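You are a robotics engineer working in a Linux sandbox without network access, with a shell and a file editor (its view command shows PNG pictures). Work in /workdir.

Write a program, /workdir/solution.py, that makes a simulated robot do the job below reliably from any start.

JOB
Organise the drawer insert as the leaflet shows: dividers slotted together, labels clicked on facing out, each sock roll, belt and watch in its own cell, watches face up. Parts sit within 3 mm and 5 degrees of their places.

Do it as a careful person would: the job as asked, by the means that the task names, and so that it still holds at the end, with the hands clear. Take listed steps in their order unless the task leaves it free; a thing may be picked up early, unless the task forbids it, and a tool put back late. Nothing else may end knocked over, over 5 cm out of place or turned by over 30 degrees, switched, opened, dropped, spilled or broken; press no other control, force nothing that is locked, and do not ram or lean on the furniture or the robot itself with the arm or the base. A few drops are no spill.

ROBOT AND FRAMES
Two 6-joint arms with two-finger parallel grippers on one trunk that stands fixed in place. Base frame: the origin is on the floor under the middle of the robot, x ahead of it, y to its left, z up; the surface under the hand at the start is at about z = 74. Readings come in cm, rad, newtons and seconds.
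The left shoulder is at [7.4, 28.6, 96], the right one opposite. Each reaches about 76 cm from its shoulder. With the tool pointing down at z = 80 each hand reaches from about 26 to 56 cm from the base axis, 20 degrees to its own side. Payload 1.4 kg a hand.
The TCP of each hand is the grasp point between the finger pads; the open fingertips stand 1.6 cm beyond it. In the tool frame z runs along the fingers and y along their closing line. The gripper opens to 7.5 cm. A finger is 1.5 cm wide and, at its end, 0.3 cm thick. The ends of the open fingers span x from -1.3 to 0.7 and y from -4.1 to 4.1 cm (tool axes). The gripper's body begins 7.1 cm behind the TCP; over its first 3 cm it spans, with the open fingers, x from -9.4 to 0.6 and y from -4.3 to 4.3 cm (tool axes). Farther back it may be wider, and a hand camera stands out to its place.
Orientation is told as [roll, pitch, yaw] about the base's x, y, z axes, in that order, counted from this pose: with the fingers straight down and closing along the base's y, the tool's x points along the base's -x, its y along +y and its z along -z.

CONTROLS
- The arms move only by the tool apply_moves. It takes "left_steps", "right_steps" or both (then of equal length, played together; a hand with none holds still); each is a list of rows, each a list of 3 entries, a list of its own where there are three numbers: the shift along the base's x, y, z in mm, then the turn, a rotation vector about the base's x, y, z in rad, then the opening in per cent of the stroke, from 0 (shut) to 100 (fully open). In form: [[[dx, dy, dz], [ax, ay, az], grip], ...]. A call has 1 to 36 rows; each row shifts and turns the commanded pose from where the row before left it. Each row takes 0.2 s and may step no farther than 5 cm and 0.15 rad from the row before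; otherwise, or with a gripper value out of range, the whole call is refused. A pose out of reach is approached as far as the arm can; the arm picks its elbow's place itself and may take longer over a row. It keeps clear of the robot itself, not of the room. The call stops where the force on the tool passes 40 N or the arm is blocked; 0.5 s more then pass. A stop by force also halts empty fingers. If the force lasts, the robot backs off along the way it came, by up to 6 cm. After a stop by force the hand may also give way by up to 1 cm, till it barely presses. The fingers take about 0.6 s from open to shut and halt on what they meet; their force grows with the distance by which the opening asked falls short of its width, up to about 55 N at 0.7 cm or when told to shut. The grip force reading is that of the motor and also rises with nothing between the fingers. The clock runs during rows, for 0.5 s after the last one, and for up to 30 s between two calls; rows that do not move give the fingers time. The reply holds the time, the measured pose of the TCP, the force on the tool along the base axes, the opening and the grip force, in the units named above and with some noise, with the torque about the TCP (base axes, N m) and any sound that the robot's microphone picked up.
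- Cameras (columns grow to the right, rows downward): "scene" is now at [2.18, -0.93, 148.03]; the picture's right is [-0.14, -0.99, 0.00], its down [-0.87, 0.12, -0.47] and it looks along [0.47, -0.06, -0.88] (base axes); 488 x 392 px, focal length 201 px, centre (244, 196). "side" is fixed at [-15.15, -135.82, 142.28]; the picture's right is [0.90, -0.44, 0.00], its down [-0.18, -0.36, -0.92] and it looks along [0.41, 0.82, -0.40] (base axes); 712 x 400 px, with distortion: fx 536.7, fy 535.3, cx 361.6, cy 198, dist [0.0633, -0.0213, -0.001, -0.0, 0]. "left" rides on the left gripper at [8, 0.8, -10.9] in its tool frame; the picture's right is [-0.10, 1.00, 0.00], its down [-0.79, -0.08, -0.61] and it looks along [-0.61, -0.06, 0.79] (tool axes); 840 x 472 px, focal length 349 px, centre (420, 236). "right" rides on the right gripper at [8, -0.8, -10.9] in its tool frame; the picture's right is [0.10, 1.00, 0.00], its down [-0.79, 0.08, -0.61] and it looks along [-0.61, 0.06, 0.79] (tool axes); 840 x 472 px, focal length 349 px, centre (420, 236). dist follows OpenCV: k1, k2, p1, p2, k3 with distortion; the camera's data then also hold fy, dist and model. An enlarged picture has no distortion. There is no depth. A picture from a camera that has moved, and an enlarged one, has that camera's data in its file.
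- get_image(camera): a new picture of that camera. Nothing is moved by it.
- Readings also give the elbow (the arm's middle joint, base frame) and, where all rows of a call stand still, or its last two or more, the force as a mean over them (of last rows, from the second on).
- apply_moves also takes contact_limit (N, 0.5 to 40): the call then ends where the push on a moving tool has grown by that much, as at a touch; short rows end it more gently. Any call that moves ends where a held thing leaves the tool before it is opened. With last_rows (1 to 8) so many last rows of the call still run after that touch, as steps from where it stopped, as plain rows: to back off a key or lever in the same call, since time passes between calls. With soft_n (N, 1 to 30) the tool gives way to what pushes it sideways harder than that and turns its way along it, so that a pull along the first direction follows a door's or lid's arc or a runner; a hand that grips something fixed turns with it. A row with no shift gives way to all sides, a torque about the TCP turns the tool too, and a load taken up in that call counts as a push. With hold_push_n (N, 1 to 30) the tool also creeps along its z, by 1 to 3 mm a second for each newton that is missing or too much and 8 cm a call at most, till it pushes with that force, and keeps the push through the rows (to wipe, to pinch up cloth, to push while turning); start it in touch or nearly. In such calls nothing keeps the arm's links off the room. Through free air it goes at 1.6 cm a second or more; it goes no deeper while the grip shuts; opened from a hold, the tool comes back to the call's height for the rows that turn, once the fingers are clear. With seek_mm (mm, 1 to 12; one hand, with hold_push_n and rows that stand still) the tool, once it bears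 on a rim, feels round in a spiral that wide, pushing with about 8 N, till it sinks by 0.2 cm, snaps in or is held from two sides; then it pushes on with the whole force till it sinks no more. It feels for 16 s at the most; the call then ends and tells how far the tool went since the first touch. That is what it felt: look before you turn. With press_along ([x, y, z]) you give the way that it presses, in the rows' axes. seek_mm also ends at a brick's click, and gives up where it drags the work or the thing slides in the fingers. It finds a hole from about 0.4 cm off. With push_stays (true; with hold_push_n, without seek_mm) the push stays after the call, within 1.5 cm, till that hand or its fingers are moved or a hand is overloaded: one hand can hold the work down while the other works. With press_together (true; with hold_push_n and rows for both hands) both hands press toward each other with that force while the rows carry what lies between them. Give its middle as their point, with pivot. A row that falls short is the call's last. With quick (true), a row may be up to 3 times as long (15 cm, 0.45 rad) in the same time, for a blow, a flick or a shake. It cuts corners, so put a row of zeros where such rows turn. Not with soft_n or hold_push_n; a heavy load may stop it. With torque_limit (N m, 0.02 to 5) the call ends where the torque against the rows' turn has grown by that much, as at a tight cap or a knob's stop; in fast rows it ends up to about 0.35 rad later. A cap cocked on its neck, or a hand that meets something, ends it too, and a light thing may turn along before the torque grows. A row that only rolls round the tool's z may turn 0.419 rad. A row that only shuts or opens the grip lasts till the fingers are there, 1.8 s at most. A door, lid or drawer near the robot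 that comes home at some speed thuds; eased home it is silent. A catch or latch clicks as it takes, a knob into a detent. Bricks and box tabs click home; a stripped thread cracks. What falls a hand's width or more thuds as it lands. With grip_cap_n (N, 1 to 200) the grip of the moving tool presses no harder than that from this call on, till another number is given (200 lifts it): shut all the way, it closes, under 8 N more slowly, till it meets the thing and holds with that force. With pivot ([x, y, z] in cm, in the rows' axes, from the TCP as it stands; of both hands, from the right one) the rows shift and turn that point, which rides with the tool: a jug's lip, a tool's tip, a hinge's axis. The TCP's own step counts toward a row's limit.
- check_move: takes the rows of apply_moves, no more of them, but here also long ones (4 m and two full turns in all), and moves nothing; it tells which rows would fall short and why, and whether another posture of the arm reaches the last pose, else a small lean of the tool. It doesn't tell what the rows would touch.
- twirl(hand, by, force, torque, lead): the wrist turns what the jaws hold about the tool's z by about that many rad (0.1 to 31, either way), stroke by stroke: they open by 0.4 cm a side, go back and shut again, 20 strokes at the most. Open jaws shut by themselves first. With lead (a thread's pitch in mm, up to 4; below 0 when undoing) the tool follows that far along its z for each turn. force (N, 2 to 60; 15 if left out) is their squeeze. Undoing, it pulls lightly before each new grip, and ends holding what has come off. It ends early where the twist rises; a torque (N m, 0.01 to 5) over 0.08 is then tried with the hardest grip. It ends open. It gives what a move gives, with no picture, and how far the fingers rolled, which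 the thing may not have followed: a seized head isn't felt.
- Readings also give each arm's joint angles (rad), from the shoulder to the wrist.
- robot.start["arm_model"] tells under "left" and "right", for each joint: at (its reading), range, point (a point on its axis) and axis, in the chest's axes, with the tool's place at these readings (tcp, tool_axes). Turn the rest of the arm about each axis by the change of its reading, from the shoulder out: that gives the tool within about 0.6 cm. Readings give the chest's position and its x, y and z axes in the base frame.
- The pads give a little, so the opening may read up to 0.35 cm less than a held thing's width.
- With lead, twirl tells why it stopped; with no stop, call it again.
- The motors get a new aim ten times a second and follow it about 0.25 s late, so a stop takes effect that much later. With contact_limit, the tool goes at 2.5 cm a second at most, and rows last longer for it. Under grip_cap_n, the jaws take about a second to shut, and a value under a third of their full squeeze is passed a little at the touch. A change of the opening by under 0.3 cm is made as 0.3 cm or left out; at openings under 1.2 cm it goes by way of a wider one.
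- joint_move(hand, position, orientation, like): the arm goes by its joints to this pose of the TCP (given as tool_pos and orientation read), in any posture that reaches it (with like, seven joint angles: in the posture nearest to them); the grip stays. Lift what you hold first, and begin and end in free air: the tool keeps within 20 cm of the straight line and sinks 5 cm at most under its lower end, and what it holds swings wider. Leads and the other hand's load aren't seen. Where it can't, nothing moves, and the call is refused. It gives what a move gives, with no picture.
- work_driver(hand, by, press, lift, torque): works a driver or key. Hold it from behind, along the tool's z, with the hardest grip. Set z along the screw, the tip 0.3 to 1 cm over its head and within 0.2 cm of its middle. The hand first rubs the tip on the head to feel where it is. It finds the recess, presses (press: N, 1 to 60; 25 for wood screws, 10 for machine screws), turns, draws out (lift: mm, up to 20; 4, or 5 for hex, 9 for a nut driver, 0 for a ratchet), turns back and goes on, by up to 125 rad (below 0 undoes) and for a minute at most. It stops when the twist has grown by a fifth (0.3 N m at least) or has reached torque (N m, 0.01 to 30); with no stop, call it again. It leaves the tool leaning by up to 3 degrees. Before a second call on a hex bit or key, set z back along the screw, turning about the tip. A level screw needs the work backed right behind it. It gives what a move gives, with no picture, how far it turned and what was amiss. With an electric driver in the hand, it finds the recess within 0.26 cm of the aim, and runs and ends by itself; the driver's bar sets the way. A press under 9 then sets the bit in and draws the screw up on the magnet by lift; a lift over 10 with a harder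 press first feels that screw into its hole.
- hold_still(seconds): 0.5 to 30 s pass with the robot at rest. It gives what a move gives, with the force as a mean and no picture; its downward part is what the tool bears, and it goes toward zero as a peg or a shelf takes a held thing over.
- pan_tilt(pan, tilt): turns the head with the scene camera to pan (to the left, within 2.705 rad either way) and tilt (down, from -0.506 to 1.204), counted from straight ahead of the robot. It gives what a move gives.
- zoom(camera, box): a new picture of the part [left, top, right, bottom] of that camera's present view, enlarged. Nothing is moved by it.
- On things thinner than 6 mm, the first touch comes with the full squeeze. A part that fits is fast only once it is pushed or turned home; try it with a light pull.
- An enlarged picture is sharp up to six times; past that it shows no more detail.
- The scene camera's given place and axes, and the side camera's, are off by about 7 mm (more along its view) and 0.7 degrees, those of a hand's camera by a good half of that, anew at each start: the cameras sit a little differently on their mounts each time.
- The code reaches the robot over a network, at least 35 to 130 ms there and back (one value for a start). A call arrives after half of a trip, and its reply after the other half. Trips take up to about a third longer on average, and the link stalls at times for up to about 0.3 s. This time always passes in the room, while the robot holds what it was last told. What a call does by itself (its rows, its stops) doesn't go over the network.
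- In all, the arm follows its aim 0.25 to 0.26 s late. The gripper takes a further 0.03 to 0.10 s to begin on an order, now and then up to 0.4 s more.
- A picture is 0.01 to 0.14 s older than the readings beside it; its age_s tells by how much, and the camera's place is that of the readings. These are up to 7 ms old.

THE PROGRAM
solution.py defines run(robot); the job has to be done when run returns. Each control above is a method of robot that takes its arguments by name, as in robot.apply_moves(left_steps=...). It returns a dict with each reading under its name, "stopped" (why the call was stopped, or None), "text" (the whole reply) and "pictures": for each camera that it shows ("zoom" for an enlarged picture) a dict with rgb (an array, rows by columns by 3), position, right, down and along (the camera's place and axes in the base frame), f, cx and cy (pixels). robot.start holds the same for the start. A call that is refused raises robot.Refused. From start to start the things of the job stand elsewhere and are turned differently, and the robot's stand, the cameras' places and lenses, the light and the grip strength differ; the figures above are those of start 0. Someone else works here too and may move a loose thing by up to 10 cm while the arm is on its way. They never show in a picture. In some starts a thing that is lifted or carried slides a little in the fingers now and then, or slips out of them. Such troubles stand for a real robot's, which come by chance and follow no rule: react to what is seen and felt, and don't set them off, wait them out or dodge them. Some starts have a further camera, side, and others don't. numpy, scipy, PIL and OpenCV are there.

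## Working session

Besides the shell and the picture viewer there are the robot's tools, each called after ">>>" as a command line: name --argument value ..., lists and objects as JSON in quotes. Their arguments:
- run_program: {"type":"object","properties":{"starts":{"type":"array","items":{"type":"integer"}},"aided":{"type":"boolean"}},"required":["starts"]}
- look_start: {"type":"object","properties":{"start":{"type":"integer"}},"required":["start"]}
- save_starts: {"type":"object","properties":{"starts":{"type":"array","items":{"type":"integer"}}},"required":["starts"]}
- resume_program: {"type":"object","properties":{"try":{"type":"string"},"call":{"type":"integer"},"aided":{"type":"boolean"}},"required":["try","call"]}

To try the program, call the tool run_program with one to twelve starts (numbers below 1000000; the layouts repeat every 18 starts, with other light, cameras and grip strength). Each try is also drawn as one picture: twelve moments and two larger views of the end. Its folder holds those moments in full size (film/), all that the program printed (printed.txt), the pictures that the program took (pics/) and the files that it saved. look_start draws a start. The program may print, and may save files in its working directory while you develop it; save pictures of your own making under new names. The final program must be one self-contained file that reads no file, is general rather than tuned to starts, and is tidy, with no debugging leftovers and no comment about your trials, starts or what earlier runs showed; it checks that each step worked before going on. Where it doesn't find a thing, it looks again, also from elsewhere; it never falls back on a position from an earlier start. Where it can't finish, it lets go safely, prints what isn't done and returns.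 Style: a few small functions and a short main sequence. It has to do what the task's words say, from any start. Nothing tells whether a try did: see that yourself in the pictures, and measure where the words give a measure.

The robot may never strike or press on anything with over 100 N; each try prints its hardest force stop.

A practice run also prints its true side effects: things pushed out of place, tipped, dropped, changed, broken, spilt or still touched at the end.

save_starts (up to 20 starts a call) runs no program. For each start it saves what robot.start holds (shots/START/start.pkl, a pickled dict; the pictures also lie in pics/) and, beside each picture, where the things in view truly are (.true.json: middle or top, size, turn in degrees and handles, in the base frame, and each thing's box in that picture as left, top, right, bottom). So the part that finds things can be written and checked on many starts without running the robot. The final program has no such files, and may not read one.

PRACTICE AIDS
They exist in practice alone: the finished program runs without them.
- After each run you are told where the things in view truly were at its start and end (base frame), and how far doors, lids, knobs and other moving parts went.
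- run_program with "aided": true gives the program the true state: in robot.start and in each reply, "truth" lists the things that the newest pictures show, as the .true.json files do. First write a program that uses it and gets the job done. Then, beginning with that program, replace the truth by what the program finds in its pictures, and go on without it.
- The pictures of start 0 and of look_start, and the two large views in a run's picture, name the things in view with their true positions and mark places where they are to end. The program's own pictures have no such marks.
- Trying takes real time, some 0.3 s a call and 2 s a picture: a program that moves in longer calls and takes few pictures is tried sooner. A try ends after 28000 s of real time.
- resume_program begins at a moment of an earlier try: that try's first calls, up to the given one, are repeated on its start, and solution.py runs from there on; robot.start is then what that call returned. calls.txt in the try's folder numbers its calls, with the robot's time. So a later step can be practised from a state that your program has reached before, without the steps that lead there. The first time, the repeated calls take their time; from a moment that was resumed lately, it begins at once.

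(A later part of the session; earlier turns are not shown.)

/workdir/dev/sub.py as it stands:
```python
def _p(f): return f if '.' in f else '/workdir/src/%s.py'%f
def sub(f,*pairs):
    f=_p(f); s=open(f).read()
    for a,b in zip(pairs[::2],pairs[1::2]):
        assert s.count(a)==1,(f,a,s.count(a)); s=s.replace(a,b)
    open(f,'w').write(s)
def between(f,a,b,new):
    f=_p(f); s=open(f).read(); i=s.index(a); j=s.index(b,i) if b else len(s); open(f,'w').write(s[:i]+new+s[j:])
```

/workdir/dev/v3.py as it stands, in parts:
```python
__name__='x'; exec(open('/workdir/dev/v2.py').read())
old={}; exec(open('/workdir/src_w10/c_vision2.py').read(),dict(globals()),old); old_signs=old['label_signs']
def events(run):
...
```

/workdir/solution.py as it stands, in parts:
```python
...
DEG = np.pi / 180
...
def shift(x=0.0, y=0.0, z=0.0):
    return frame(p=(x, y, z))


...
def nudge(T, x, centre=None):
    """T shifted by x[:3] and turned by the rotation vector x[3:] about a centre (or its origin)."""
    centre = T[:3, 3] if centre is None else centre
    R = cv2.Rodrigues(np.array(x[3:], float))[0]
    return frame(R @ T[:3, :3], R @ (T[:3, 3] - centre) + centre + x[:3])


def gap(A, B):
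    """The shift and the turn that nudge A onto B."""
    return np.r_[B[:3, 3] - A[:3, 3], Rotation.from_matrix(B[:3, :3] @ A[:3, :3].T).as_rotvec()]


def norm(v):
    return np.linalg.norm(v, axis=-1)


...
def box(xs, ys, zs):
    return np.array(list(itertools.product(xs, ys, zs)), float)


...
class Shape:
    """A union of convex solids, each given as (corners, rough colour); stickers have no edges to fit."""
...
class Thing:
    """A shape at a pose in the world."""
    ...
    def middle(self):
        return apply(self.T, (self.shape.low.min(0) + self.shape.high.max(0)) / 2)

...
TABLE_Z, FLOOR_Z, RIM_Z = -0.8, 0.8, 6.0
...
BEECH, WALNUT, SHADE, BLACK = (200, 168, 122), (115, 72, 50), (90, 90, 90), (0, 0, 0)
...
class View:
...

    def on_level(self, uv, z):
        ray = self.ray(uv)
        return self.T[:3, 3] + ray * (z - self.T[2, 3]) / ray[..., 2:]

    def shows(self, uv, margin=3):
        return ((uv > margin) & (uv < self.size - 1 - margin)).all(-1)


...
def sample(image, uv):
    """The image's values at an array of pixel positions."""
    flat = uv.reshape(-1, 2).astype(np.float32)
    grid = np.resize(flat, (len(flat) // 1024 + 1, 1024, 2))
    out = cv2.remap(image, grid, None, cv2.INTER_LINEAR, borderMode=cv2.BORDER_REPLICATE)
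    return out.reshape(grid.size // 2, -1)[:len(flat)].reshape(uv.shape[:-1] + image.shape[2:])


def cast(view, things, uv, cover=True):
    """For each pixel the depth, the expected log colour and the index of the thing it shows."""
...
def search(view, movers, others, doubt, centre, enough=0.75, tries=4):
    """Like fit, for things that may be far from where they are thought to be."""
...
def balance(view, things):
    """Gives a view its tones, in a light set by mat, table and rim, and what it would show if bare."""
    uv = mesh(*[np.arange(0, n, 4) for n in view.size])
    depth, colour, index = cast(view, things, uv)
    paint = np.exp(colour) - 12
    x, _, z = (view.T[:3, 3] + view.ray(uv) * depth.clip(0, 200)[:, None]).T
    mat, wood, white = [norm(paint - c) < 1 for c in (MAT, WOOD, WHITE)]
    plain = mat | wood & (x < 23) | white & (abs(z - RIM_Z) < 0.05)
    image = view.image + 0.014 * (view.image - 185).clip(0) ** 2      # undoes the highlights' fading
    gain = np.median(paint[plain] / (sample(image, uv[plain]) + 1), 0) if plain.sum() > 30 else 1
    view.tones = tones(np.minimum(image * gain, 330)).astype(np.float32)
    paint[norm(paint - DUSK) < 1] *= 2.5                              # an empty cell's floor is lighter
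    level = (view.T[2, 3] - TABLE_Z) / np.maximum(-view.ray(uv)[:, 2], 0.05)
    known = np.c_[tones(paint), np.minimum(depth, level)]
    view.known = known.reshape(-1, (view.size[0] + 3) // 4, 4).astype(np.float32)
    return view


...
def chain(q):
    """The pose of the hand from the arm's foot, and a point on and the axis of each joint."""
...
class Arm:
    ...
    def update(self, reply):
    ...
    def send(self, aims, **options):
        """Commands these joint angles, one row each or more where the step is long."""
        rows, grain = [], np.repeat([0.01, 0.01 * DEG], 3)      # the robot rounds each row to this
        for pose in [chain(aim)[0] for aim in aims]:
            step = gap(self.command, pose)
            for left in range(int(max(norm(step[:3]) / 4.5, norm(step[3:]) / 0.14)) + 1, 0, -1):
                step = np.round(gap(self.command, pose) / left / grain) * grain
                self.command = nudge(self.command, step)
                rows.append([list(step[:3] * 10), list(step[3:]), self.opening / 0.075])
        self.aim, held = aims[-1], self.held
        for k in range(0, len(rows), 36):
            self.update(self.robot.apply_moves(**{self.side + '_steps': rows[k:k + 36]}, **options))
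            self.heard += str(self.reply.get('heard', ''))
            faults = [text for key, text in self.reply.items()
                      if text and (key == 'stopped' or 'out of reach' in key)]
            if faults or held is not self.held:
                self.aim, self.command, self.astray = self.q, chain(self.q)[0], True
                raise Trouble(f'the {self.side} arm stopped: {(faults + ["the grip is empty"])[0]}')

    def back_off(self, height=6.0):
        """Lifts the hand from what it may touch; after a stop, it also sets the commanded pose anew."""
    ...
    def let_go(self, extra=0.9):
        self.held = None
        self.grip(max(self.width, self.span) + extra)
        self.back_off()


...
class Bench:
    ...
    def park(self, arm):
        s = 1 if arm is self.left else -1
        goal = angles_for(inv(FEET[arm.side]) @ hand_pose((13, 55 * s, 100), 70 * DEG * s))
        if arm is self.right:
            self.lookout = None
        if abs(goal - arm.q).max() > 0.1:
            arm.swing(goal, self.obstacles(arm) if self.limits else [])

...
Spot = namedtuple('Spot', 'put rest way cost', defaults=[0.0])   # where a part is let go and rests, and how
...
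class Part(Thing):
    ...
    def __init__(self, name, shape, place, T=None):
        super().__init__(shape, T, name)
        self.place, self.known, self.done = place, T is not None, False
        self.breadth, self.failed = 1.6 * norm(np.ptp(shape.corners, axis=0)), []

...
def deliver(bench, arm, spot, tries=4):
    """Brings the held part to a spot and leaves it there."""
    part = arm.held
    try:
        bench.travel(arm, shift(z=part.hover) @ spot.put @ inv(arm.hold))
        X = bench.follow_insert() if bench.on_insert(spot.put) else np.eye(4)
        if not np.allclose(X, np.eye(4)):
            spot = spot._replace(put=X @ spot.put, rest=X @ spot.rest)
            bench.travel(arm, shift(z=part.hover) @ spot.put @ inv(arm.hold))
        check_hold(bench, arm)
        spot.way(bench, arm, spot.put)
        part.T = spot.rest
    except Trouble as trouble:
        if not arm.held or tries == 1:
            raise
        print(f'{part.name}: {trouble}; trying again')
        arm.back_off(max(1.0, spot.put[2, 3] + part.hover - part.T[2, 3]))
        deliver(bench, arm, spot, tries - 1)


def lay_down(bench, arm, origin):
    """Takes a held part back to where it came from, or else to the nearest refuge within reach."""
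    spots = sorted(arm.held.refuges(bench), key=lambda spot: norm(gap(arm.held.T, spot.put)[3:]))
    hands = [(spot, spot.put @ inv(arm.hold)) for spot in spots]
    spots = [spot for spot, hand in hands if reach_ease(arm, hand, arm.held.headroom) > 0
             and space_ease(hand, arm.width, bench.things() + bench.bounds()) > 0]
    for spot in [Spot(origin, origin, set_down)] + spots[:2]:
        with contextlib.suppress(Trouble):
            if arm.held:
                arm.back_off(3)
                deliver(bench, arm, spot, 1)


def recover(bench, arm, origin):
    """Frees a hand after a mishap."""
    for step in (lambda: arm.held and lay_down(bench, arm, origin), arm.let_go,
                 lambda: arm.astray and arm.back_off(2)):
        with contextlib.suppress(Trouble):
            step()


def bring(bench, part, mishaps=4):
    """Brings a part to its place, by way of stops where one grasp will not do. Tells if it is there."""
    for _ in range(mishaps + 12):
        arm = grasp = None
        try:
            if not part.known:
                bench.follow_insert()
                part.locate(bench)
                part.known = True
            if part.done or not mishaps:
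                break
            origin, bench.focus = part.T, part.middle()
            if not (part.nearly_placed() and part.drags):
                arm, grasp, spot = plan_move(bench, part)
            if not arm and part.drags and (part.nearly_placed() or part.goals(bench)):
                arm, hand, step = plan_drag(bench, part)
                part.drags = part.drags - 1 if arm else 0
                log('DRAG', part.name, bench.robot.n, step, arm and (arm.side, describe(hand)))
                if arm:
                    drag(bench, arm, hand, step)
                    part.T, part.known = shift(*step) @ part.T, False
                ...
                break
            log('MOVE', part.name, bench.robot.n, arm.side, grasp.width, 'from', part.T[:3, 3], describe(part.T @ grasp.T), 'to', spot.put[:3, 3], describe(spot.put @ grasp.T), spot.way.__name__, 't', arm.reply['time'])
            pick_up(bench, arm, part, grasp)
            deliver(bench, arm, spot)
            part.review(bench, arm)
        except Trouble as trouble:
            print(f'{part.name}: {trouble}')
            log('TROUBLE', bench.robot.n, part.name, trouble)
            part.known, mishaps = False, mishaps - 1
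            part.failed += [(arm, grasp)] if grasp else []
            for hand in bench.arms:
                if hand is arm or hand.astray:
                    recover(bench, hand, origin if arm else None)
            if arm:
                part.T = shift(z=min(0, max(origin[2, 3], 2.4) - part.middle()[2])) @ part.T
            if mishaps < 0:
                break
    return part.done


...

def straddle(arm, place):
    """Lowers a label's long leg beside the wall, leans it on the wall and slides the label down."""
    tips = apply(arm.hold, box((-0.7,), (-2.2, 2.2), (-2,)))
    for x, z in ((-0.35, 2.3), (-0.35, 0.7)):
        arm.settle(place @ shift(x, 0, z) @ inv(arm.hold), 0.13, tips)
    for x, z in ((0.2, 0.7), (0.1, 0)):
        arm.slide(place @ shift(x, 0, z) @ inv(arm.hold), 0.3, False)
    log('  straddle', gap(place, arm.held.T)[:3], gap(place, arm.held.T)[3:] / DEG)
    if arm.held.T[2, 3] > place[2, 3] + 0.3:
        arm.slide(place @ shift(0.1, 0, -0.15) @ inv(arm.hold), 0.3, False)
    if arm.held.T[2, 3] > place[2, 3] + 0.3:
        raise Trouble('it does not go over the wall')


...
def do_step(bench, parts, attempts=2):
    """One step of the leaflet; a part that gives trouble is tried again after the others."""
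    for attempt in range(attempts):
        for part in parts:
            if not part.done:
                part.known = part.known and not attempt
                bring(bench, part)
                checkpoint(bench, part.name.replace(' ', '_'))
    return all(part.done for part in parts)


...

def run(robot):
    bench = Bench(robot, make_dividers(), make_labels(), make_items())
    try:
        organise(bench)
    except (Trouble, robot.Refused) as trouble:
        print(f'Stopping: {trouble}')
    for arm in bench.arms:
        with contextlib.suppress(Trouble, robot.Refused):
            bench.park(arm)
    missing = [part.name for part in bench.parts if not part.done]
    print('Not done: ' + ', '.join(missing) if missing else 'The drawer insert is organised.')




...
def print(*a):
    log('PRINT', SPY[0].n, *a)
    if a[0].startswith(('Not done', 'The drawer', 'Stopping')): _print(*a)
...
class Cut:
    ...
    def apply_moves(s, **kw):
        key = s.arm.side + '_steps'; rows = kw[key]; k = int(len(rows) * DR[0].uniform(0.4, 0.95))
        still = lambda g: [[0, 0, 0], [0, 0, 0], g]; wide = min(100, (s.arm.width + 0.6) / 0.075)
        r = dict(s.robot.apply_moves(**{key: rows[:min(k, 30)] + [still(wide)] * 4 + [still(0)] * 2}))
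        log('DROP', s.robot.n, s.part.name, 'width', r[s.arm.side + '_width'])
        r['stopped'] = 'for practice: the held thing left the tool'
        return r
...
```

```bash
cd /workdir && cat > dev/e1.py <<'EOF'
exec(open('/workdir/dev/sub.py').read())
between('e_motion', "        rows, grain = [], np.repeat", "            self.heard +=", '''        grain = np.repeat([0.01, 0.01 * DEG], 3)                # the robot rounds each row to this
        rows, poses, held = [], [self.command], self.held
        for pose in [chain(aim)[0] for aim in aims]:
            step = gap(poses[-1], pose)
            for left in range(int(max(norm(step[:3]) / 4.5, norm(step[3:]) / 0.14)) + 1, 0, -1):
                step = np.round(gap(poses[-1], pose) / left / grain) * grain
                poses.append(nudge(poses[-1], step))
                rows.append([list(step[:3] * 10), list(step[3:]), self.opening / 0.075])
        for k in range(0, len(rows), 36):
            self.update(self.robot.apply_moves(**{self.side + '_steps': rows[k:k + 36]}, **options))
            self.aim, self.command = aims[-1], poses[min(k + 36, len(rows))]
''')
sub('g_carry',
"        self.place, self.known, self.done = place, T is not None, False\n",
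"        self.place, self.origin, self.known, self.done = place, T, T is not None, False\n",
"def lay_down(bench, arm, origin):", "def lay_down(bench, arm):",
"[Spot(origin, origin, set_down)]", "[Spot(arm.held.origin, arm.held.origin, set_down)]",
'''def recover(bench, arm, origin):
    """Frees a hand after a mishap."""
    for step in (lambda: arm.held and lay_down(bench, arm, origin), arm.let_go,
                 lambda: arm.astray and arm.back_off(2)):
        with contextlib.suppress(Trouble):
            step()
''', '''def recover(bench, arm):
    """Frees a hand after a mishap."""
    if arm.held:
        lay_down(bench, arm)
    with contextlib.suppress(Trouble):
        arm.let_go()
    with contextlib.suppress(Trouble):
        if arm.astray:
            arm.back_off(2)


def after_mishap(bench, part, arm, grasp):
    """Frees the hands, and takes it that a part which was being handled has fallen straight down."""
    part.known = False
    part.failed += [(arm, grasp)] if grasp else []
    for hand in bench.arms:
        if hand is arm or hand.astray:
            recover(bench, hand)
    if arm:
        part.T = shift(z=min(0, max(part.origin[2, 3], 2.4) - part.middle()[2])) @ part.T
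''',
"            origin, bench.focus = part.T, part.middle()\n", "            part.origin, bench.focus = part.T, part.middle()\n",
'''            part.known, mishaps = False, mishaps - 1
            part.failed += [(arm, grasp)] if grasp else []
            for hand in bench.arms:
                if hand is arm or hand.astray:
                    recover(bench, hand, origin if arm else None)
            if arm:
                part.T = shift(z=min(0, max(origin[2, 3], 2.4) - part.middle()[2])) @ part.T
            if mishaps < 0:
                break
    return part.done
''', '''            after_mishap(bench, part, arm, grasp)
            mishaps -= 1
            if mishaps < 0:
                break
''',
" where one grasp will not do. Tells if it is there.", " where one grasp will not do.",
"        except Trouble as trouble:\n            print(f'{part.name}: {trouble}')", "        except (Trouble, ValueError) as trouble:\n            print(f'{part.name}: {trouble}')")
sub('z_main', '''    except (Trouble, robot.Refused) as trouble:
        print(f'Stopping: {trouble}')
    for arm in bench.arms:
        with contextlib.suppress(Trouble, robot.Refused):
            bench.park(arm)
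''', '''    except Exception as trouble:        # whatever has gone wrong, the hands are to end empty and clear
        print(f'Stopping: {trouble}')
    clear_hands(bench)
''', '''def run(robot):''', '''def clear_hands(bench):
    for arm in bench.arms:
        with contextlib.suppress(Trouble, bench.robot.Refused):
            if arm.held:
                recover(bench, arm)
            bench.park(arm)


def run(robot):''')
EOF
python dev/e1.py
cat > dev/final.py <<'EOF'
"""Builds the clean solution.py from src."""
import ast, glob, re
text = '\n\n'.join(open(f).read().strip('\n') + '\n' for f in sorted(glob.glob('/workdir/src/[a-z]_*.py')))
def dev(n):
    if isinstance(n, ast.Expr) and isinstance(n.value, ast.Call) and getattr(n.value.func, 'id', '') in ('log', 'keep', 'checkpoint'): return True
    return isinstance(n, (ast.For, ast.If)) and not n.orelse and all(map(dev, n.body))
cuts = []
def walk(n):
    for c in ast.iter_child_nodes(n):
        cuts.append(c) if dev(c) else walk(c)
walk(ast.parse(text))
lines = text.split('\n')
for n in sorted(cuts, key=lambda n: (-n.lineno, -n.col_offset)):
    assert n.lineno == n.end_lineno
    l = lines[n.lineno - 1]; l = (l[:n.col_offset] + l[n.end_col_offset:]).rstrip('; ')
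    lines[n.lineno - 1] = l if l.strip() else None
text = '\n'.join(l for l in lines if l is not None)
ast.parse(text); open('/workdir/solution.py', 'w').write(text)
for i, l in enumerate(text.split('\n'), 1):
    if len(l) > 115 or re.search(r'\b(log|keep|describe|checkpoint)\(', l.replace('np.log', '')) or 'robot.n' in l or re.search(r';\s*\w+\(', l): print(i, len(l), l)
print(len(text.split('\n')), 'lines')
EOF
python dev/final.py
```

```text
218 116     return Thing(Shape([(box((front, 60), ys[k:k + 2], (TABLE_Z, 9)), BLACK) for k, front in enumerate(fronts)], 3))
666 117             fine, coarse = [cv2.GaussianBlur(sample(view.tones, uv).reshape(41, 33, 3), (0, 0), s) for s in (1, 2.5)]
1850 120         places = [(-11, 38, 1), (2, 40, 1), (15, 39, 1), (0, 26, 1), (-6, 0, 3), (8, 0, 3), (-15, 12, 1), (-15, -12, 1)]
1946 116         if any(norm(item.middle() - place[:3, 3]) < 5.5 for item in bench.items if item.known and item is not self):
2157 lines
```

```bash
cd /workdir && cat > dev/e2.py <<'EOF'
exec(open('/workdir/dev/sub.py').read())
sub('b_models', '''    return Thing(Shape([(box((front, 60), ys[k:k + 2], (TABLE_Z, 9)), BLACK) for k, front in enumerate(fronts)], 3))
''', '''    solids = [(box((front, 60), ys[k:k + 2], (TABLE_Z, 9)), BLACK) for k, front in enumerate(fronts)]
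    return Thing(Shape(solids, 3))
''')
sub('c_vision2', '''            fine, coarse = [cv2.GaussianBlur(sample(view.tones, uv).reshape(41, 33, 3), (0, 0), s) for s in (1, 2.5)]
''', '''            patch = sample(view.tones, uv).reshape(41, 33, 3)
            fine, coarse = [cv2.GaussianBlur(patch, (0, 0), s) for s in (1, 2.5)]
''')
sub('i_labels', '''        places = [(-11, 38, 1), (2, 40, 1), (15, 39, 1), (0, 26, 1), (-6, 0, 3), (8, 0, 3), (-15, 12, 1), (-15, -12, 1)]
        if self.T is not None:
            places.sort(key=lambda p: norm(p - self.middle()))
''', '''        places = LABEL_AREA if self.T is None else sorted(LABEL_AREA, key=lambda p: norm(p - self.middle()))
''', '''def straddle(arm, place):''', '''LABEL_AREA = [(-11, 38, 1), (2, 40, 1), (15, 39, 1), (0, 26, 1),
              (-6, 0, 3), (8, 0, 3), (-15, 12, 1), (-15, -12, 1)]


def straddle(arm, place):''')
sub('j_items', '''        if any(norm(item.middle() - place[:3, 3]) < 5.5 for item in bench.items if item.known and item is not self):
''', '''        others = [item for item in bench.items if item.known and item is not self]
        if any(norm(item.middle() - place[:3, 3]) < 5.5 for item in others):
''')
EOF
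python dev/e2.py && python dev/final.py && cat > dev/unused.py <<'EOF'
import ast,collections,re
src=open('/workdir/solution.py').read(); t=ast.parse(src)
loads=collections.Counter(n.id for n in ast.walk(t) if isinstance(n,ast.Name) and isinstance(n.ctx,ast.Load))
loads+=collections.Counter(n.attr for n in ast.walk(t) if isinstance(n,ast.Attribute) and isinstance(n.ctx,ast.Load))
for n in ast.walk(t):
    if isinstance(n,(ast.FunctionDef,ast.ClassDef)) and not loads[n.name] and not n.name.startswith('__'): print('unused def',n.name)
    if isinstance(n,ast.Attribute) and isinstance(n.ctx,ast.Store) and not loads[n.attr]: print('unused attr',n.attr)
    if isinstance(n,ast.FunctionDef):
        L={m.id for m in ast.walk(n) if isinstance(m,ast.Name) and isinstance(m.ctx,ast.Load)}
        S={m.id for m in ast.walk(n) if isinstance(m,ast.Name) and isinstance(m.ctx,ast.Store)}|{a.arg for a in n.args.args}
        if S-L-{'_','self'}: print(n.name,n.lineno,S-L-{'_','self'})
        if n.end_lineno-n.lineno>32: print('long',n.name,n.end_lineno-n.lineno)
for n in t.body:
    if isinstance(n,ast.Assign):
        for m in ast.walk(n):
            if isinstance(m,ast.Name) and isinstance(m.ctx,ast.Store) and not loads[m.id]: print('unused const',m.id)
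import builtins
S={m.id for m in ast.walk(t) if isinstance(m,ast.Name) and isinstance(m.ctx,ast.Store)}|{a.arg for a in ast.walk(t) if isinstance(a,ast.arg)}|{n.name for n in ast.walk(t) if isinstance(n,(ast.FunctionDef,ast.ClassDef,ast.ExceptHandler))}|{(a.asname or a.name) for a in ast.walk(t) if isinstance(a,ast.alias)}|set(dir(builtins))
print('undefined',{m.id for m in ast.walk(t) if isinstance(m,ast.Name)}-S)
EOF
python dev/unused.py; timeout 100 python -c "import solution"
```

```text
2162 lines
long fit 35
balance 491 {'index'}
long fit_label 33
long plan_move 37
long slot_divider 41
hang_label 1800 {'bench'}
click_label 1805 {'bench'}
unused def run
unused def on_level
slack 1390 {'T'}
stops 1394 {'bench'}
refuges 1397 {'bench'}
vantage 1401 {'arm'}
colour_test 1405 {'views', 'others'}
slack 1734 {'T'}
goals 1743 {'bench'}
goals 1835 {'bench'}
review 1890 {'bench', 'arm'}
review 2073 {'bench', 'arm'}
undefined set()
```

```bash
cd /workdir && grep -l on_level dev/*.py | head; cat > dev/e3.py <<'EOF'
exec(open('/workdir/dev/sub.py').read())
between('c_vision', "    def on_level(", "    def shows(", "")
sub('c_vision2', "    depth, colour, index = cast(view, things, uv)\n    paint", "    depth, colour, _ = cast(view, things, uv)\n    paint")
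EOF
python dev/e3.py && python dev/final.py && timeout 100 python -c "import solution" && cp solution.py final_v1.py && df -h /workdir | tail -1 && du -sh runs
```

```text
dev/labfit.py
dev/s6.py
dev/t1.py
dev/x4.py
2158 lines
/dev/vda        252G  5.9G   76G   8% /
3.9G	runs
```

>>> run_program --starts '[132,133,134,135,136,137,138,139,140,141,142,143]'

```text
start 132: the program ran to its end; ended at 2197 s after 969 calls; force stops 0; side effects: none; picture: runs/039_start132/film.png
truly, at the start (base frame, cm): drawer insert middle [39.9, 1.9, 78.0], turned -90.0 degrees; long divider middle [41.8, 22.4, 76.8], turned 0.0 degrees; long divider middle [41.8, 26.2, 76.8], turned 0.0 degrees; short divider middle [41.8, 30.0, 76.8], turned 0.0 degrees; short divider middle [41.7, 33.8, 76.8], turned 0.0 degrees; short divider middle [41.7, 37.6, 76.8], turned 0.0 degrees; sock roll middle [46.4, -20.1, 77.2], turned -96.0 degrees; sock roll middle [29.0, -28.9, 77.2], turned -90.0 degrees; sock roll middle [44.6, -37.2, 77.2], turned 177.0 degrees; sock roll middle [37.7, -20.1, 77.2], turned -96.0 degrees; sock roll middle [57.0, -29.2, 77.2], turned 92.0 degrees; sock roll middle [37.7, -37.7, 77.2], turned -84.0 degrees; coiled belt middle [51.8, -48.8, 75.5], turned 57.0 degrees; coiled belt middle [28.9, -20.1, 76.3], turned 20.0 degrees; coiled belt middle [37.7, -28.9, 76.3], turned 130.0 degrees; padded watch middle [57.3, -21.2, 77.0], turned -62.0 degrees
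truly, at the end (base frame, cm): drawer insert middle [39.9, 2.0, 78.0], turned -90.0 degrees; long divider middle [43.8, 2.0, 77.6], turned -90.0 degrees; long divider middle [35.9, 2.0, 77.6], turned -90.0 degrees; short divider middle [39.9, -5.5, 77.6], turned 0.0 degrees; short divider middle [39.9, 2.0, 77.6], turned 0.0 degrees; short divider middle [39.9, 9.5, 77.6], turned 0.0 degrees; sock roll middle [47.7, 13.3, 78.0], turned -90.0 degrees; sock roll middle [39.8, 13.2, 78.0], turned -90.0 degrees; sock roll middle [31.7, 13.3, 78.0], turned -90.0 degrees; sock roll middle [48.0, 5.9, 78.0], turned -90.0 degrees; sock roll middle [39.9, 5.8, 78.0], turned 90.0 degrees; sock roll middle [32.0, 5.8, 78.0], turned 91.0 degrees; coiled belt middle [48.0, -1.7, 77.1], turned 72.0 degrees; coiled belt middle [39.8, -1.7, 77.1], turned 140.0 degrees; coiled belt middle [31.7, -1.8, 77.1], turned -95.0 degrees; padded watch middle [47.9, -9.4, 77.8], turned -90.0 degrees
The drawer insert is organised.

start 133: the program ran to its end; ended at 3214 s after 1376 calls; force stops 0; side effects: none; picture: runs/039_start133/film.png
truly, at the start (base frame, cm): drawer insert middle [45.5, -4.0, 78.0], turned -90.0 degrees; long divider middle [47.5, 16.5, 76.8], turned 0.0 degrees; long divider middle [47.5, 20.3, 76.8], turned 0.0 degrees; short divider middle [47.5, 24.1, 76.8], turned 0.0 degrees; short divider middle [47.5, 27.9, 76.8], turned 0.0 degrees; short divider middle [47.5, 31.7, 76.8], turned 0.0 degrees; sock roll middle [51.9, -26.0, 77.2], turned -96.0 degrees; sock roll middle [31.8, -39.0, 77.2], turned -148.0 degrees; sock roll middle [51.9, -43.6, 77.2], turned -84.0 degrees; sock roll middle [43.2, -26.0, 77.2], turned -96.0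 degrees; sock roll middle [60.6, -34.8, 77.2], turned -90.0 degrees; sock roll middle [42.3, -45.5, 77.2], turned 7.0 degrees; coiled belt middle [62.1, -46.1, 76.3], turned -130.0 degrees; coiled belt middle [32.0, -29.2, 76.3], turned 178.0 degrees; coiled belt middle [43.2, -34.8, 76.3], turned 130.0 degrees; padded watch middle [60.6, -26.0, 77.0], turned -90.0 degrees
truly, at the end (base frame, cm): drawer insert middle [45.6, -3.9, 78.0], turned -90.0 degrees; long divider middle [49.5, -3.8, 77.6], turned -90.0 degrees; long divider middle [41.5, -3.8, 77.6], turned -90.0 degrees; short divider middle [45.5, -11.4, 77.6], turned 0.0 degrees; short divider middle [45.6, -3.9, 77.6], turned 0.0 degrees; short divider middle [45.6, 3.7, 77.6], turned 0.0 degrees; sock roll middle [53.6, 7.4, 78.0], turned -91.0 degrees; sock roll middle [45.7, 7.4, 78.0], turned -90.0 degrees; sock roll middle [37.6, 7.4, 78.0], turned 89.0 degrees; sock roll middle [53.5, -0.1, 78.0], turned -92.0 degrees; sock roll middle [45.6, -0.1, 78.0], turned -89.0 degrees; sock roll middle [37.5, -0.1, 78.0], turned 90.0 degrees; coiled belt middle [53.5, -7.7, 77.1], turned -71.0 degrees; coiled belt middle [45.6, -7.6, 77.1], turned 173.0 degrees; coiled belt middle [37.5, -7.5, 77.1], turned 160.0 degrees; padded watch middle [53.6, -15.2, 77.8], turned -90.0 degrees
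pink label: it was not found
pink label: it was not found
pink label: it was not found
pink label: it was not found
pink label: it was not found
pink label: it was not found
pink label: it was not found
pink label: it was not found
pink label: it was not found
pink label: it was not found
Not done: pink label

start 134: the program ran to its end; ended at 3006 s after 1376 calls; force stops 0; side effects: none; picture: runs/039_start134/film.png
truly, at the start (base frame, cm): drawer insert middle [35.5, 6.0, 78.0], turned -90.0 degrees; long divider middle [37.5, 26.5, 76.8], turned 0.0 degrees; long divider middle [37.5, 30.3, 76.8], turned 0.0 degrees; short divider middle [37.5, 34.1, 76.8], turned 0.0 degrees; short divider middle [37.5, 37.9, 76.8], turned 0.0 degrees; short divider middle [37.5, 41.7, 76.8], turned 0.0 degrees; sock roll middle [41.9, -16.0, 77.2], turned -96.0 degrees; sock roll middle [24.6, -26.9, 77.2], turned 15.0 degrees; sock roll middle [41.9, -33.6, 77.2], turned -84.0 degrees; sock roll middle [33.2, -16.0, 77.2], turned -96.0 degrees; sock roll middle [51.5, -29.4, 77.2], turned 112.0 degrees; sock roll middle [28.9, -37.3, 77.2], turned -101.0 degrees; coiled belt middle [47.1, -43.5, 75.5], turned 95.0 degrees; coiled belt middle [24.5, -16.0, 76.3], turned 20.0 degrees; coiled belt middle [33.2, -24.8, 76.3], turned 130.0 degrees; padded watch middle [50.9, -13.7, 77.0], turned -173.0 degrees
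truly, at the end (base frame, cm): drawer insert middle [35.5, 6.0, 78.0], turned -90.0 degrees; long divider middle [39.5, 6.0, 77.6], turned -90.0 degrees; long divider middle [31.5, 6.0, 77.6], turned -90.0 degrees; short divider middle [35.5, -1.4, 77.6], turned 0.0 degrees; short divider middle [35.5, 6.1, 77.6], turned 0.0 degrees; short divider middle [35.5, 13.5, 77.6], turned 0.0 degrees; sock roll middle [43.4, 17.3, 78.0], turned -90.0 degrees; sock roll middle [35.2, 17.3, 78.0], turned 90.0 degrees; sock roll middle [27.6, 17.3, 78.0], turned 89.0 degrees; sock roll middle [43.5, 9.7, 78.0], turned -89.0 degrees; sock roll middle [35.4, 9.7, 78.0], turned -93.0 degrees; sock roll middle [27.4, 9.9, 78.0], turned 90.0 degrees; coiled belt middle [43.5, 2.3, 77.1], turned 65.0 degrees; coiled belt middle [35.4, 2.3, 77.1], turned 155.0 degrees; coiled belt middle [27.5, 2.2, 77.1], turned -157.0 degrees; padded watch middle [43.5, -5.2, 77.8], turned -91.0 degrees
teal sock: the hand has caught on something; trying again
teal sock: the hand has caught on something; trying again
teal sock: the hand has caught on something; trying again
cream belt: the fingers did not catch it
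The drawer insert is organised.

start 135: the program ran to its end; ended at 11 s after 4 calls; force stops 0; side effects: none; picture: runs/039_start135/film.png
truly, at the start (base frame, cm): drawer insert middle [40.5, 6.0, 78.0], turned -90.0 degrees; long divider middle [42.5, 26.5, 76.8], turned 0.0 degrees; long divider middle [42.5, 30.3, 76.8], turned 0.0 degrees; short divider middle [42.5, 34.1, 76.8], turned 0.0 degrees; short divider middle [42.5, 37.9, 76.8], turned 0.0 degrees; short divider middle [42.5, 41.7, 76.8], turned 0.0 degrees; sock roll middle [46.9, -16.0, 77.2], turned -96.0 degrees; sock roll middle [29.5, -24.8, 77.2], turned -90.0 degrees; sock roll middle [46.9, -33.6, 77.2], turned -84.0 degrees; sock roll middle [38.2, -16.0, 77.2], turned -96.0 degrees; sock roll middle [48.2, -41.6, 76.4], turned 169.0 degrees; sock roll middle [39.5, -39.4, 76.9], turned -109.0 degrees; coiled belt middle [58.8, -43.0, 75.5], turned 5.0 degrees; coiled belt middle [31.0, -16.0, 76.3], turned -85.0 degrees; coiled belt middle [38.2, -24.8, 76.3], turned 130.0 degrees; padded watch middle [56.3, -32.4, 77.0], turned 89.0 degrees
truly, at the end (base frame, cm): drawer insert middle [40.5, 6.0, 78.0], turned -90.0 degrees; long divider middle [42.5, 26.5, 76.8], turned 0.0 degrees; long divider middle [42.5, 30.3, 76.8], turned 0.0 degrees; short divider middle [42.5, 34.1, 76.8], turned 0.0 degrees; short divider middle [42.5, 37.9, 76.8], turned 0.0 degrees; short divider middle [42.5, 41.7, 76.8], turned 0.0 degrees; sock roll middle [46.9, -16.0, 77.2], turned -96.0 degrees; sock roll middle [29.5, -24.8, 77.2], turned -90.0 degrees; sock roll middle [46.9, -33.6, 77.2], turned -84.0 degrees; sock roll middle [38.2, -16.0, 77.2], turned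 -96.0 degrees; sock roll middle [48.2, -41.6, 76.4], turned 169.0 degrees; sock roll middle [39.5, -39.4, 76.9], turned -109.0 degrees; coiled belt middle [58.8, -43.0, 75.5], turned 5.0 degrees; coiled belt middle [31.0, -16.0, 76.3], turned -85.0 degrees; coiled belt middle [38.2, -24.8, 76.3], turned 130.0 degrees; padded watch middle [56.3, -32.4, 77.0], turned 89.0 degrees
Stopping: the right arm stopped: row 2 (row 2: joint 4 at its end (1 is at the shoulder); short by 0.3 cm and 0.0 rad)
Not done: back long divider, front long divider, right short divider, middle short divider, left short divider, pink label, green label, yellow label, white sock, grey sock, black sock, pink sock, teal sock, red sock, black belt, brown belt, cream belt, gold watch, blue watch, red watch

start 136: the program ran to its end; ended at 2331 s after 1027 calls; force stops 0; side effects: none; picture: runs/039_start136/film.png
truly, at the start (base frame, cm): drawer insert middle [40.5, 1.0, 78.0], turned -90.0 degrees; long divider middle [42.5, 21.5, 76.8], turned 0.0 degrees; long divider middle [42.5, 25.3, 76.8], turned 0.0 degrees; short divider middle [42.5, 29.1, 76.8], turned 0.0 degrees; short divider middle [42.5, 32.9, 76.8], turned 0.0 degrees; short divider middle [42.5, 36.7, 76.8], turned 0.0 degrees; sock roll middle [46.9, -21.0, 77.2], turned -96.0 degrees; sock roll middle [29.5, -29.8, 77.2], turned -90.0 degrees; sock roll middle [46.9, -38.6, 77.2], turned -84.0 degrees; sock roll middle [38.2, -21.0, 77.2], turned -96.0 degrees; sock roll middle [54.7, -30.8, 77.2], turned -33.0 degrees; sock roll middle [38.2, -38.6, 77.2], turned -84.0 degrees; coiled belt middle [57.2, -41.8, 76.3], turned 132.0 degrees; coiled belt middle [30.5, -20.7, 76.3], turned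 -7.0 degrees; coiled belt middle [38.2, -29.8, 76.3], turned 130.0 degrees; padded watch middle [55.6, -21.0, 77.0], turned -90.0 degrees
truly, at the end (base frame, cm): drawer insert middle [40.5, 1.0, 78.0], turned -90.0 degrees; long divider middle [44.5, 1.0, 77.6], turned -90.0 degrees; long divider middle [36.5, 1.0, 77.6], turned -90.0 degrees; short divider middle [40.4, -6.5, 77.6], turned 0.0 degrees; short divider middle [40.5, 1.0, 77.6], turned 0.0 degrees; short divider middle [40.5, 8.5, 77.6], turned 0.0 degrees; sock roll middle [48.7, 12.3, 78.0], turned -87.0 degrees; sock roll middle [40.4, 12.2, 77.9], turned -90.0 degrees; sock roll middle [32.4, 12.2, 78.0], turned 88.0 degrees; sock roll middle [48.4, 4.8, 78.0], turned -89.0 degrees; sock roll middle [40.6, 4.9, 78.0], turned 88.0 degrees; sock roll middle [32.4, 4.7, 78.0], turned 89.0 degrees; coiled belt middle [48.4, -2.7, 77.1], turned -157.0 degrees; coiled belt middle [40.7, -2.6, 77.1], turned 80.0 degrees; coiled belt middle [32.5, -2.7, 77.1], turned -157.0 degrees; padded watch middle [48.4, -10.3, 77.8], turned -90.0 degrees
grey sock: the right arm stopped: stopped in row 14 (right hand): the held thing left the tool; the commanded pose is now the measured one
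The drawer insert is organised.

start 137: the program ran to its end; ended at 3503 s after 1659 calls; force stops 0; side effects: none; picture: runs/039_start137/film.png
truly, at the start (base frame, cm): drawer insert middle [45.5, 6.0, 78.0], turned -90.0 degrees; long divider middle [47.5, 26.5, 76.8], turned 0.0 degrees; long divider middle [47.5, 30.3, 76.8], turned 0.0 degrees; short divider middle [47.5, 34.1, 76.8], turned 0.0 degrees; short divider middle [47.5, 37.9, 76.8], turned 0.0 degrees; short divider middle [47.5, 41.7, 76.8], turned 0.0 degrees; sock roll middle [51.9, -16.0, 77.2], turned -96.0 degrees; sock roll middle [34.5, -24.8, 77.2], turned -90.0 degrees; sock roll middle [51.9, -33.6, 77.2], turned -84.0 degrees; sock roll middle [43.2, -16.0, 77.2], turned -96.0 degrees; sock roll middle [59.5, -31.2, 77.2], turned -106.0 degrees; sock roll middle [43.2, -33.6, 77.2], turned -84.0 degrees; coiled belt middle [61.9, -42.4, 75.5], turned 108.0 degrees; coiled belt middle [34.5, -16.0, 76.3], turned 20.0 degrees; coiled belt middle [43.2, -24.8, 76.3], turned 130.0 degrees; padded watch middle [59.8, -18.8, 77.0], turned 14.0 degrees
truly, at the end (base frame, cm): drawer insert middle [45.5, 6.1, 78.0], turned -90.0 degrees; long divider middle [49.5, 6.1, 77.6], turned -90.0 degrees; long divider middle [41.5, 6.1, 77.6], turned -90.0 degrees; short divider middle [45.5, -1.4, 77.6], turned 0.0 degrees; short divider middle [45.5, 6.1, 77.6], turned 0.0 degrees; short divider middle [45.5, 13.5, 77.6], turned 0.0 degrees; sock roll middle [53.5, 17.4, 78.0], turned -90.0 degrees; sock roll middle [45.7, 17.2, 78.0], turned -90.0 degrees; sock roll middle [37.6, 17.3, 78.0], turned 89.0 degrees; sock roll middle [53.3, 9.8, 78.0],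 turned -90.0 degrees; sock roll middle [45.5, 9.9, 78.0], turned -90.0 degrees; sock roll middle [37.5, 9.8, 78.0], turned 91.0 degrees; coiled belt middle [53.4, 2.3, 77.1], turned 124.0 degrees; coiled belt middle [45.5, 2.2, 77.1], turned 71.0 degrees; coiled belt middle [37.5, 2.3, 77.1], turned 70.0 degrees; padded watch middle [53.4, -5.4, 77.8], turned 89.0 degrees
yellow label: the left arm stopped: stopped in row 12 (left hand): the held thing left the tool; the commanded pose is now the measured one
brown belt: the hand has caught on something; trying again
brown belt: the hand has caught on something; trying again
brown belt: the hand has caught on something; trying again
brown belt: the hand has caught on something
blue watch: it is not where it was
The drawer insert is organised.

start 138: the program ran to its end; ended at 2725 s after 1233 calls; force stops 0; side effects: none; picture: runs/039_start138/film.png
truly, at the start (base frame, cm): drawer insert middle [50.4, -3.5, 78.0], turned -92.0 degrees; long divider middle [53.0, 17.0, 76.8], turned -2.0 degrees; long divider middle [53.1, 20.8, 76.8], turned -2.0 degrees; short divider middle [53.2, 24.6, 76.8], turned -2.0 degrees; short divider middle [53.4, 28.4, 76.8], turned -2.0 degrees; short divider middle [53.5, 32.2, 76.8], turned -2.0 degrees; sock roll middle [56.2, -25.6, 77.2], turned -98.0 degrees; sock roll middle [38.6, -33.9, 77.2], turned -92.0 degrees; sock roll middle [55.7, -43.2, 77.2], turned -86.0 degrees; sock roll middle [47.5, -25.4, 77.2], turned -98.0 degrees; sock roll middle [64.7, -34.7, 77.2], turned -92.0 degrees; sock roll middle [47.0, -43.0, 77.2], turned -86.0 degrees; coiled belt middle [61.1, -52.8, 75.5], turned 11.0 degrees; coiled belt middle [35.9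, -25.7, 76.3], turned 85.0 degrees; coiled belt middle [47.3, -34.2, 76.3], turned 128.0 degrees; padded watch middle [64.9, -25.9, 77.0], turned -92.0 degrees
truly, at the end (base frame, cm): drawer insert middle [50.5, -3.4, 78.0], turned -92.0 degrees; long divider middle [54.4, -3.5, 77.6], turned -92.0 degrees; long divider middle [46.5, -3.3, 77.6], turned -92.0 degrees; short divider middle [50.2, -10.9, 77.6], turned -2.0 degrees; short divider middle [50.5, -3.3, 77.6], turned -2.0 degrees; short divider middle [50.7, 4.1, 77.6], turned -2.0 degrees; sock roll middle [59.1, 7.6, 78.0], turned -91.0 degrees; sock roll middle [50.9, 7.9, 78.0], turned -93.0 degrees; sock roll middle [43.0, 8.2, 78.0], turned -92.0 degrees; sock roll middle [58.3, 0.1, 78.0], turned -93.0 degrees; sock roll middle [50.5, 0.4, 78.0], turned -91.0 degrees; sock roll middle [42.6, 0.6, 78.0], turned 89.0 degrees; coiled belt middle [58.3, -7.5, 77.1], turned 101.0 degrees; coiled belt middle [50.4, -7.1, 77.1], turned 99.0 degrees; coiled belt middle [42.2, -7.1, 77.1], turned -81.0 degrees; padded watch middle [58.1, -14.8, 77.8], turned -92.0 degrees
The drawer insert is organised.

start 139: the program ran to its end; ended at 2799 s after 1252 calls; force stops 0; side effects: none; picture: runs/039_start139/film.png
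truly, at the start (base frame, cm): drawer insert middle [45.5, 11.0, 78.0], turned -90.0 degrees; long divider middle [47.5, 31.5, 76.8], turned 0.0 degrees; long divider middle [47.5, 35.3, 76.8], turned 0.0 degrees; short divider middle [47.5, 39.1, 76.8], turned 0.0 degrees; short divider middle [47.5, 42.9, 76.8], turned 0.0 degrees; short divider middle [47.5, 46.7, 76.8], turned 0.0 degrees; sock roll middle [51.9, -11.0, 77.2], turned -96.0 degrees; sock roll middle [34.5, -19.8, 77.2], turned -90.0 degrees; sock roll middle [51.9, -28.6, 77.2], turned -84.0 degrees; sock roll middle [43.2, -11.0, 77.2], turned -96.0 degrees; sock roll middle [60.6, -19.8, 77.2], turned -90.0 degrees; sock roll middle [43.6, -30.3, 77.2], turned -58.0 degrees; coiled belt middle [62.8, -32.3, 76.3], turned -76.0 degrees; coiled belt middle [34.5, -11.0, 76.3], turned 20.0 degrees; coiled belt middle [43.2, -19.8, 76.3], turned 130.0 degrees; padded watch middle [60.6, -11.0, 77.0], turned -90.0 degrees
truly, at the end (base frame, cm): drawer insert middle [45.5, 11.0, 78.0], turned -90.0 degrees; long divider middle [49.5, 11.0, 77.6], turned -90.0 degrees; long divider middle [41.5, 11.0, 77.6], turned -90.0 degrees; short divider middle [45.5, 3.5, 77.6], turned 0.0 degrees; short divider middle [45.5, 11.0, 77.6], turned 0.0 degrees; short divider middle [45.5, 18.5, 77.6], turned 0.0 degrees; sock roll middle [53.7, 22.2, 78.0], turned -93.0 degrees; sock roll middle [45.5, 22.3, 78.0], turned -90.0 degrees; sock roll middle [37.6, 22.1, 78.0], turned 90.0 degrees; sock roll middle [53.6, 14.8, 78.0], turned -91.0 degrees; sock roll middle [45.5, 14.9, 78.0], turned -91.0 degrees; sock roll middle [37.6, 14.7, 78.0], turned 90.0 degrees; coiled belt middle [53.6, 7.1, 77.1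], turned -124.0 degrees; coiled belt middle [45.6, 7.3, 77.1], turned 80.0 degrees; coiled belt middle [37.5, 7.1, 77.1], turned -110.0 degrees; padded watch middle [53.6, -0.4, 77.8], turned -90.0 degrees
white sock: a pose is out of reach of the left arm
pink sock: the fingers do not get down beside it
black belt: the right arm stopped: stopped in row 8 (right hand): the held thing left the tool; the commanded pose is now the measured one
The drawer insert is organised.

start 140: the program ran to its end; ended at 2384 s after 1091 calls; force stops 0; side effects: none; picture: runs/039_start140/film.png
truly, at the start (base frame, cm): drawer insert middle [45.5, 6.0, 78.0], turned -90.0 degrees; long divider middle [47.5, 26.5, 76.8], turned 0.0 degrees; long divider middle [47.5, 30.3, 76.8], turned 0.0 degrees; short divider middle [47.5, 34.1, 76.8], turned 0.0 degrees; short divider middle [47.5, 37.9, 76.8], turned 0.0 degrees; short divider middle [47.5, 41.7, 76.8], turned 0.0 degrees; sock roll middle [51.9, -16.0, 77.2], turned -96.0 degrees; sock roll middle [34.5, -24.8, 77.2], turned -90.0 degrees; sock roll middle [51.9, -33.6, 77.2], turned -84.0 degrees; sock roll middle [43.2, -16.0, 77.2], turned -96.0 degrees; sock roll middle [60.1, -19.6, 77.2], turned -54.0 degrees; sock roll middle [40.5, -34.5, 77.2], turned 7.0 degrees; coiled belt middle [60.6, -33.6, 76.3], turned -90.0 degrees; coiled belt middle [34.5, -16.0, 76.3], turned 20.0 degrees; coiled belt middle [43.2, -24.8, 76.3], turned 130.0 degrees; padded watch middle [55.6, -43.5, 76.2], turned 174.0 degrees
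truly, at the end (base frame, cm): drawer insert middle [45.5, 6.1, 78.0], turned -90.0 degrees; long divider middle [49.5, 6.1, 77.6], turned -90.0 degrees; long divider middle [41.5, 6.1, 77.6], turned -90.0 degrees; short divider middle [45.5, -1.5, 77.6], turned 0.0 degrees; short divider middle [45.5, 6.1, 77.6], turned 0.0 degrees; short divider middle [45.5, 13.5, 77.6], turned 0.0 degrees; sock roll middle [53.5, 17.3, 78.0], turned -90.0 degrees; sock roll middle [45.4, 17.3, 78.0], turned -90.0 degrees; sock roll middle [37.5, 17.3, 78.0], turned 90.0 degrees; sock roll middle [53.5, 9.7, 78.0], turned -90.0 degrees; sock roll middle [45.4, 10.0, 78.0], turned -90.0 degrees; sock roll middle [37.7, 9.8, 78.0], turned 90.0 degrees; coiled belt middle [53.5, 2.0, 77.1], turned 14.0 degrees; coiled belt middle [45.5, 2.4, 77.1], turned 35.0 degrees; coiled belt middle [37.2, 2.2, 77.1], turned -108.0 degrees; padded watch middle [53.5, -5.3, 77.8], turned -89.0 degrees
The drawer insert is organised.

start 141: the program ran to its end; ended at 2930 s after 1298 calls; force stops 0; side effects: none; picture: runs/039_start141/film.png
truly, at the start (base frame, cm): drawer insert middle [50.5, 6.0, 78.0], turned -90.0 degrees; long divider middle [52.5, 26.5, 76.8], turned 0.0 degrees; long divider middle [52.5, 30.3, 76.8], turned 0.0 degrees; short divider middle [52.5, 34.1, 76.8], turned 0.0 degrees; short divider middle [52.5, 37.9, 76.8], turned 0.0 degrees; short divider middle [52.5, 41.7, 76.8], turned 0.0 degrees; sock roll middle [56.9, -16.0, 77.2], turned -96.0 degrees; sock roll middle [39.5, -24.8, 77.2], turned -90.0 degrees; sock roll middle [56.9, -33.6, 77.2], turned -84.0 degrees; sock roll middle [48.2, -16.0, 77.2], turned -96.0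 degrees; sock roll middle [64.9, -27.8, 77.2], turned 92.0 degrees; sock roll middle [48.2, -33.6, 77.2], turned -84.0 degrees; coiled belt middle [66.1, -36.9, 76.3], turned -39.0 degrees; coiled belt middle [39.7, -17.6, 76.3], turned -1.0 degrees; coiled belt middle [48.2, -24.8, 76.3], turned 130.0 degrees; padded watch middle [68.4, -10.2, 77.0], turned 119.0 degrees
truly, at the end (base frame, cm): drawer insert middle [50.5, 6.1, 78.0], turned -90.0 degrees; long divider middle [54.5, 6.1, 77.6], turned -90.0 degrees; long divider middle [46.5, 6.1, 77.6], turned -90.0 degrees; short divider middle [50.5, -1.4, 77.6], turned 0.0 degrees; short divider middle [50.5, 6.1, 77.6], turned 0.0 degrees; short divider middle [50.5, 13.6, 77.6], turned 0.0 degrees; sock roll middle [58.7, 17.3, 78.0], turned 89.0 degrees; sock roll middle [50.5, 17.3, 78.0], turned 90.0 degrees; sock roll middle [42.5, 17.2, 78.0], turned 89.0 degrees; sock roll middle [58.3, 9.9, 78.0], turned -89.0 degrees; sock roll middle [50.4, 9.8, 78.0], turned 90.0 degrees; sock roll middle [42.6, 10.0, 78.0], turned 91.0 degrees; coiled belt middle [58.7, 2.3, 77.1], turned 57.0 degrees; coiled belt middle [50.3, 2.2, 77.1], turned -61.0 degrees; coiled belt middle [42.6, 2.3, 77.1], turned 70.0 degrees; padded watch middle [58.5, -5.0, 77.8], turned 89.0 degrees
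The drawer insert is organised.

start 142: the program ran to its end; ended at 2372 s after 1083 calls; force stops 0; side effects: none; picture: runs/039_start142/film.png
truly, at the start (base frame, cm): drawer insert middle [40.5, 11.0, 78.0], turned -90.0 degrees; long divider middle [42.5, 31.5, 76.8], turned 0.0 degrees; long divider middle [42.5, 35.3, 76.8], turned 0.0 degrees; short divider middle [42.5, 39.1, 76.8], turned 0.0 degrees; short divider middle [42.5, 42.9, 76.8], turned 0.0 degrees; short divider middle [42.5, 46.7, 76.8], turned 0.0 degrees; sock roll middle [46.9, -11.0, 77.2], turned -96.0 degrees; sock roll middle [29.5, -19.8, 77.2], turned -90.0 degrees; sock roll middle [46.9, -28.6, 77.2], turned -84.0 degrees; sock roll middle [38.2, -11.0, 77.2], turned -96.0 degrees; sock roll middle [49.9, -37.7, 76.4], turned 79.0 degrees; sock roll middle [38.2, -28.6, 77.2], turned -84.0 degrees; coiled belt middle [55.6, -28.6, 76.3], turned -90.0 degrees; coiled belt middle [29.5, -11.0, 76.3], turned 20.0 degrees; coiled belt middle [38.2, -19.8, 76.3], turned 130.0 degrees; padded watch middle [57.2, -20.3, 77.0], turned 7.0 degrees
truly, at the end (base frame, cm): drawer insert middle [40.5, 11.0, 78.0], turned -90.0 degrees; long divider middle [44.5, 11.0, 77.6], turned -90.0 degrees; long divider middle [36.5, 11.0, 77.6], turned -90.0 degrees; short divider middle [40.5, 3.6, 77.6], turned 0.0 degrees; short divider middle [40.5, 11.1, 77.6], turned 0.0 degrees; short divider middle [40.5, 18.6, 77.6], turned 0.0 degrees; sock roll middle [48.4, 22.2, 78.0], turned -91.0 degrees; sock roll middle [40.3, 22.3, 78.0], turned -90.0 degrees; sock roll middle [32.6, 22.2, 78.0], turned 90.0 degrees; sock roll middle [48.4, 14.7, 78.0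], turned -90.0 degrees; sock roll middle [40.6, 14.8, 78.0], turned 90.0 degrees; sock roll middle [32.5, 14.9, 78.0], turned -90.0 degrees; coiled belt middle [48.5, 7.1, 77.1], turned 30.0 degrees; coiled belt middle [40.6, 7.3, 77.1], turned 80.0 degrees; coiled belt middle [32.4, 7.0, 77.1], turned -109.0 degrees; padded watch middle [48.5, -0.2, 77.8], turned 90.0 degrees
The drawer insert is organised.

start 143: the program ran to its end; ended at 2447 s after 1102 calls; force stops 0; side effects: none; picture: runs/039_start143/film.png
truly, at the start (base frame, cm): drawer insert middle [45.5, -4.0, 78.0], turned -90.0 degrees; long divider middle [47.5, 16.5, 76.8], turned 0.0 degrees; long divider middle [47.5, 20.3, 76.8], turned 0.0 degrees; short divider middle [47.5, 24.1, 76.8], turned 0.0 degrees; short divider middle [47.5, 27.9, 76.8], turned 0.0 degrees; short divider middle [47.5, 31.7, 76.8], turned 0.0 degrees; sock roll middle [51.1, -24.6, 77.2], turned 173.0 degrees; sock roll middle [32.4, -37.2, 77.2], turned 23.0 degrees; sock roll middle [51.9, -43.6, 77.2], turned -84.0 degrees; sock roll middle [43.2, -26.0, 77.2], turned -96.0 degrees; sock roll middle [62.2, -30.0, 77.2], turned -38.0 degrees; sock roll middle [43.2, -43.6, 77.2], turned -84.0 degrees; coiled belt middle [61.8, -53.8, 75.5], turned -55.0 degrees; coiled belt middle [34.5, -26.0, 76.3], turned 20.0 degrees; coiled belt middle [43.2, -34.8, 76.3], turned 130.0 degrees; padded watch middle [62.8, -22.1, 77.0], turned 2.0 degrees
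truly, at the end (base frame, cm): drawer insert middle [45.5, -3.9, 78.0], turned -90.0 degrees; long divider middle [49.5, -3.9, 77.6], turned -90.0 degrees; long divider middle [41.5, -3.8, 77.6], turned -90.0 degrees; short divider middle [45.4, -11.4, 77.6], turned 0.0 degrees; short divider middle [45.5, -3.9, 77.6], turned 0.0 degrees; short divider middle [45.5, 3.6, 77.6], turned 0.0 degrees; sock roll middle [53.4, 7.4, 78.0], turned 91.0 degrees; sock roll middle [45.7, 7.4, 78.0], turned 90.0 degrees; sock roll middle [37.6, 7.3, 78.0], turned 90.0 degrees; sock roll middle [53.5, -0.1, 78.0], turned -90.0 degrees; sock roll middle [45.4, -0.2, 78.0], turned -89.0 degrees; sock roll middle [37.5, -0.3, 78.0], turned 90.0 degrees; coiled belt middle [53.3, -7.5, 77.1], turned -99.0 degrees; coiled belt middle [45.4, -7.6, 77.1], turned -160.0 degrees; coiled belt middle [37.3, -7.7, 77.1], turned -155.0 degrees; padded watch middle [53.6, -15.1, 77.8], turned 89.0 degrees
grey sock: it is not where it was
The drawer insert is organised.
```

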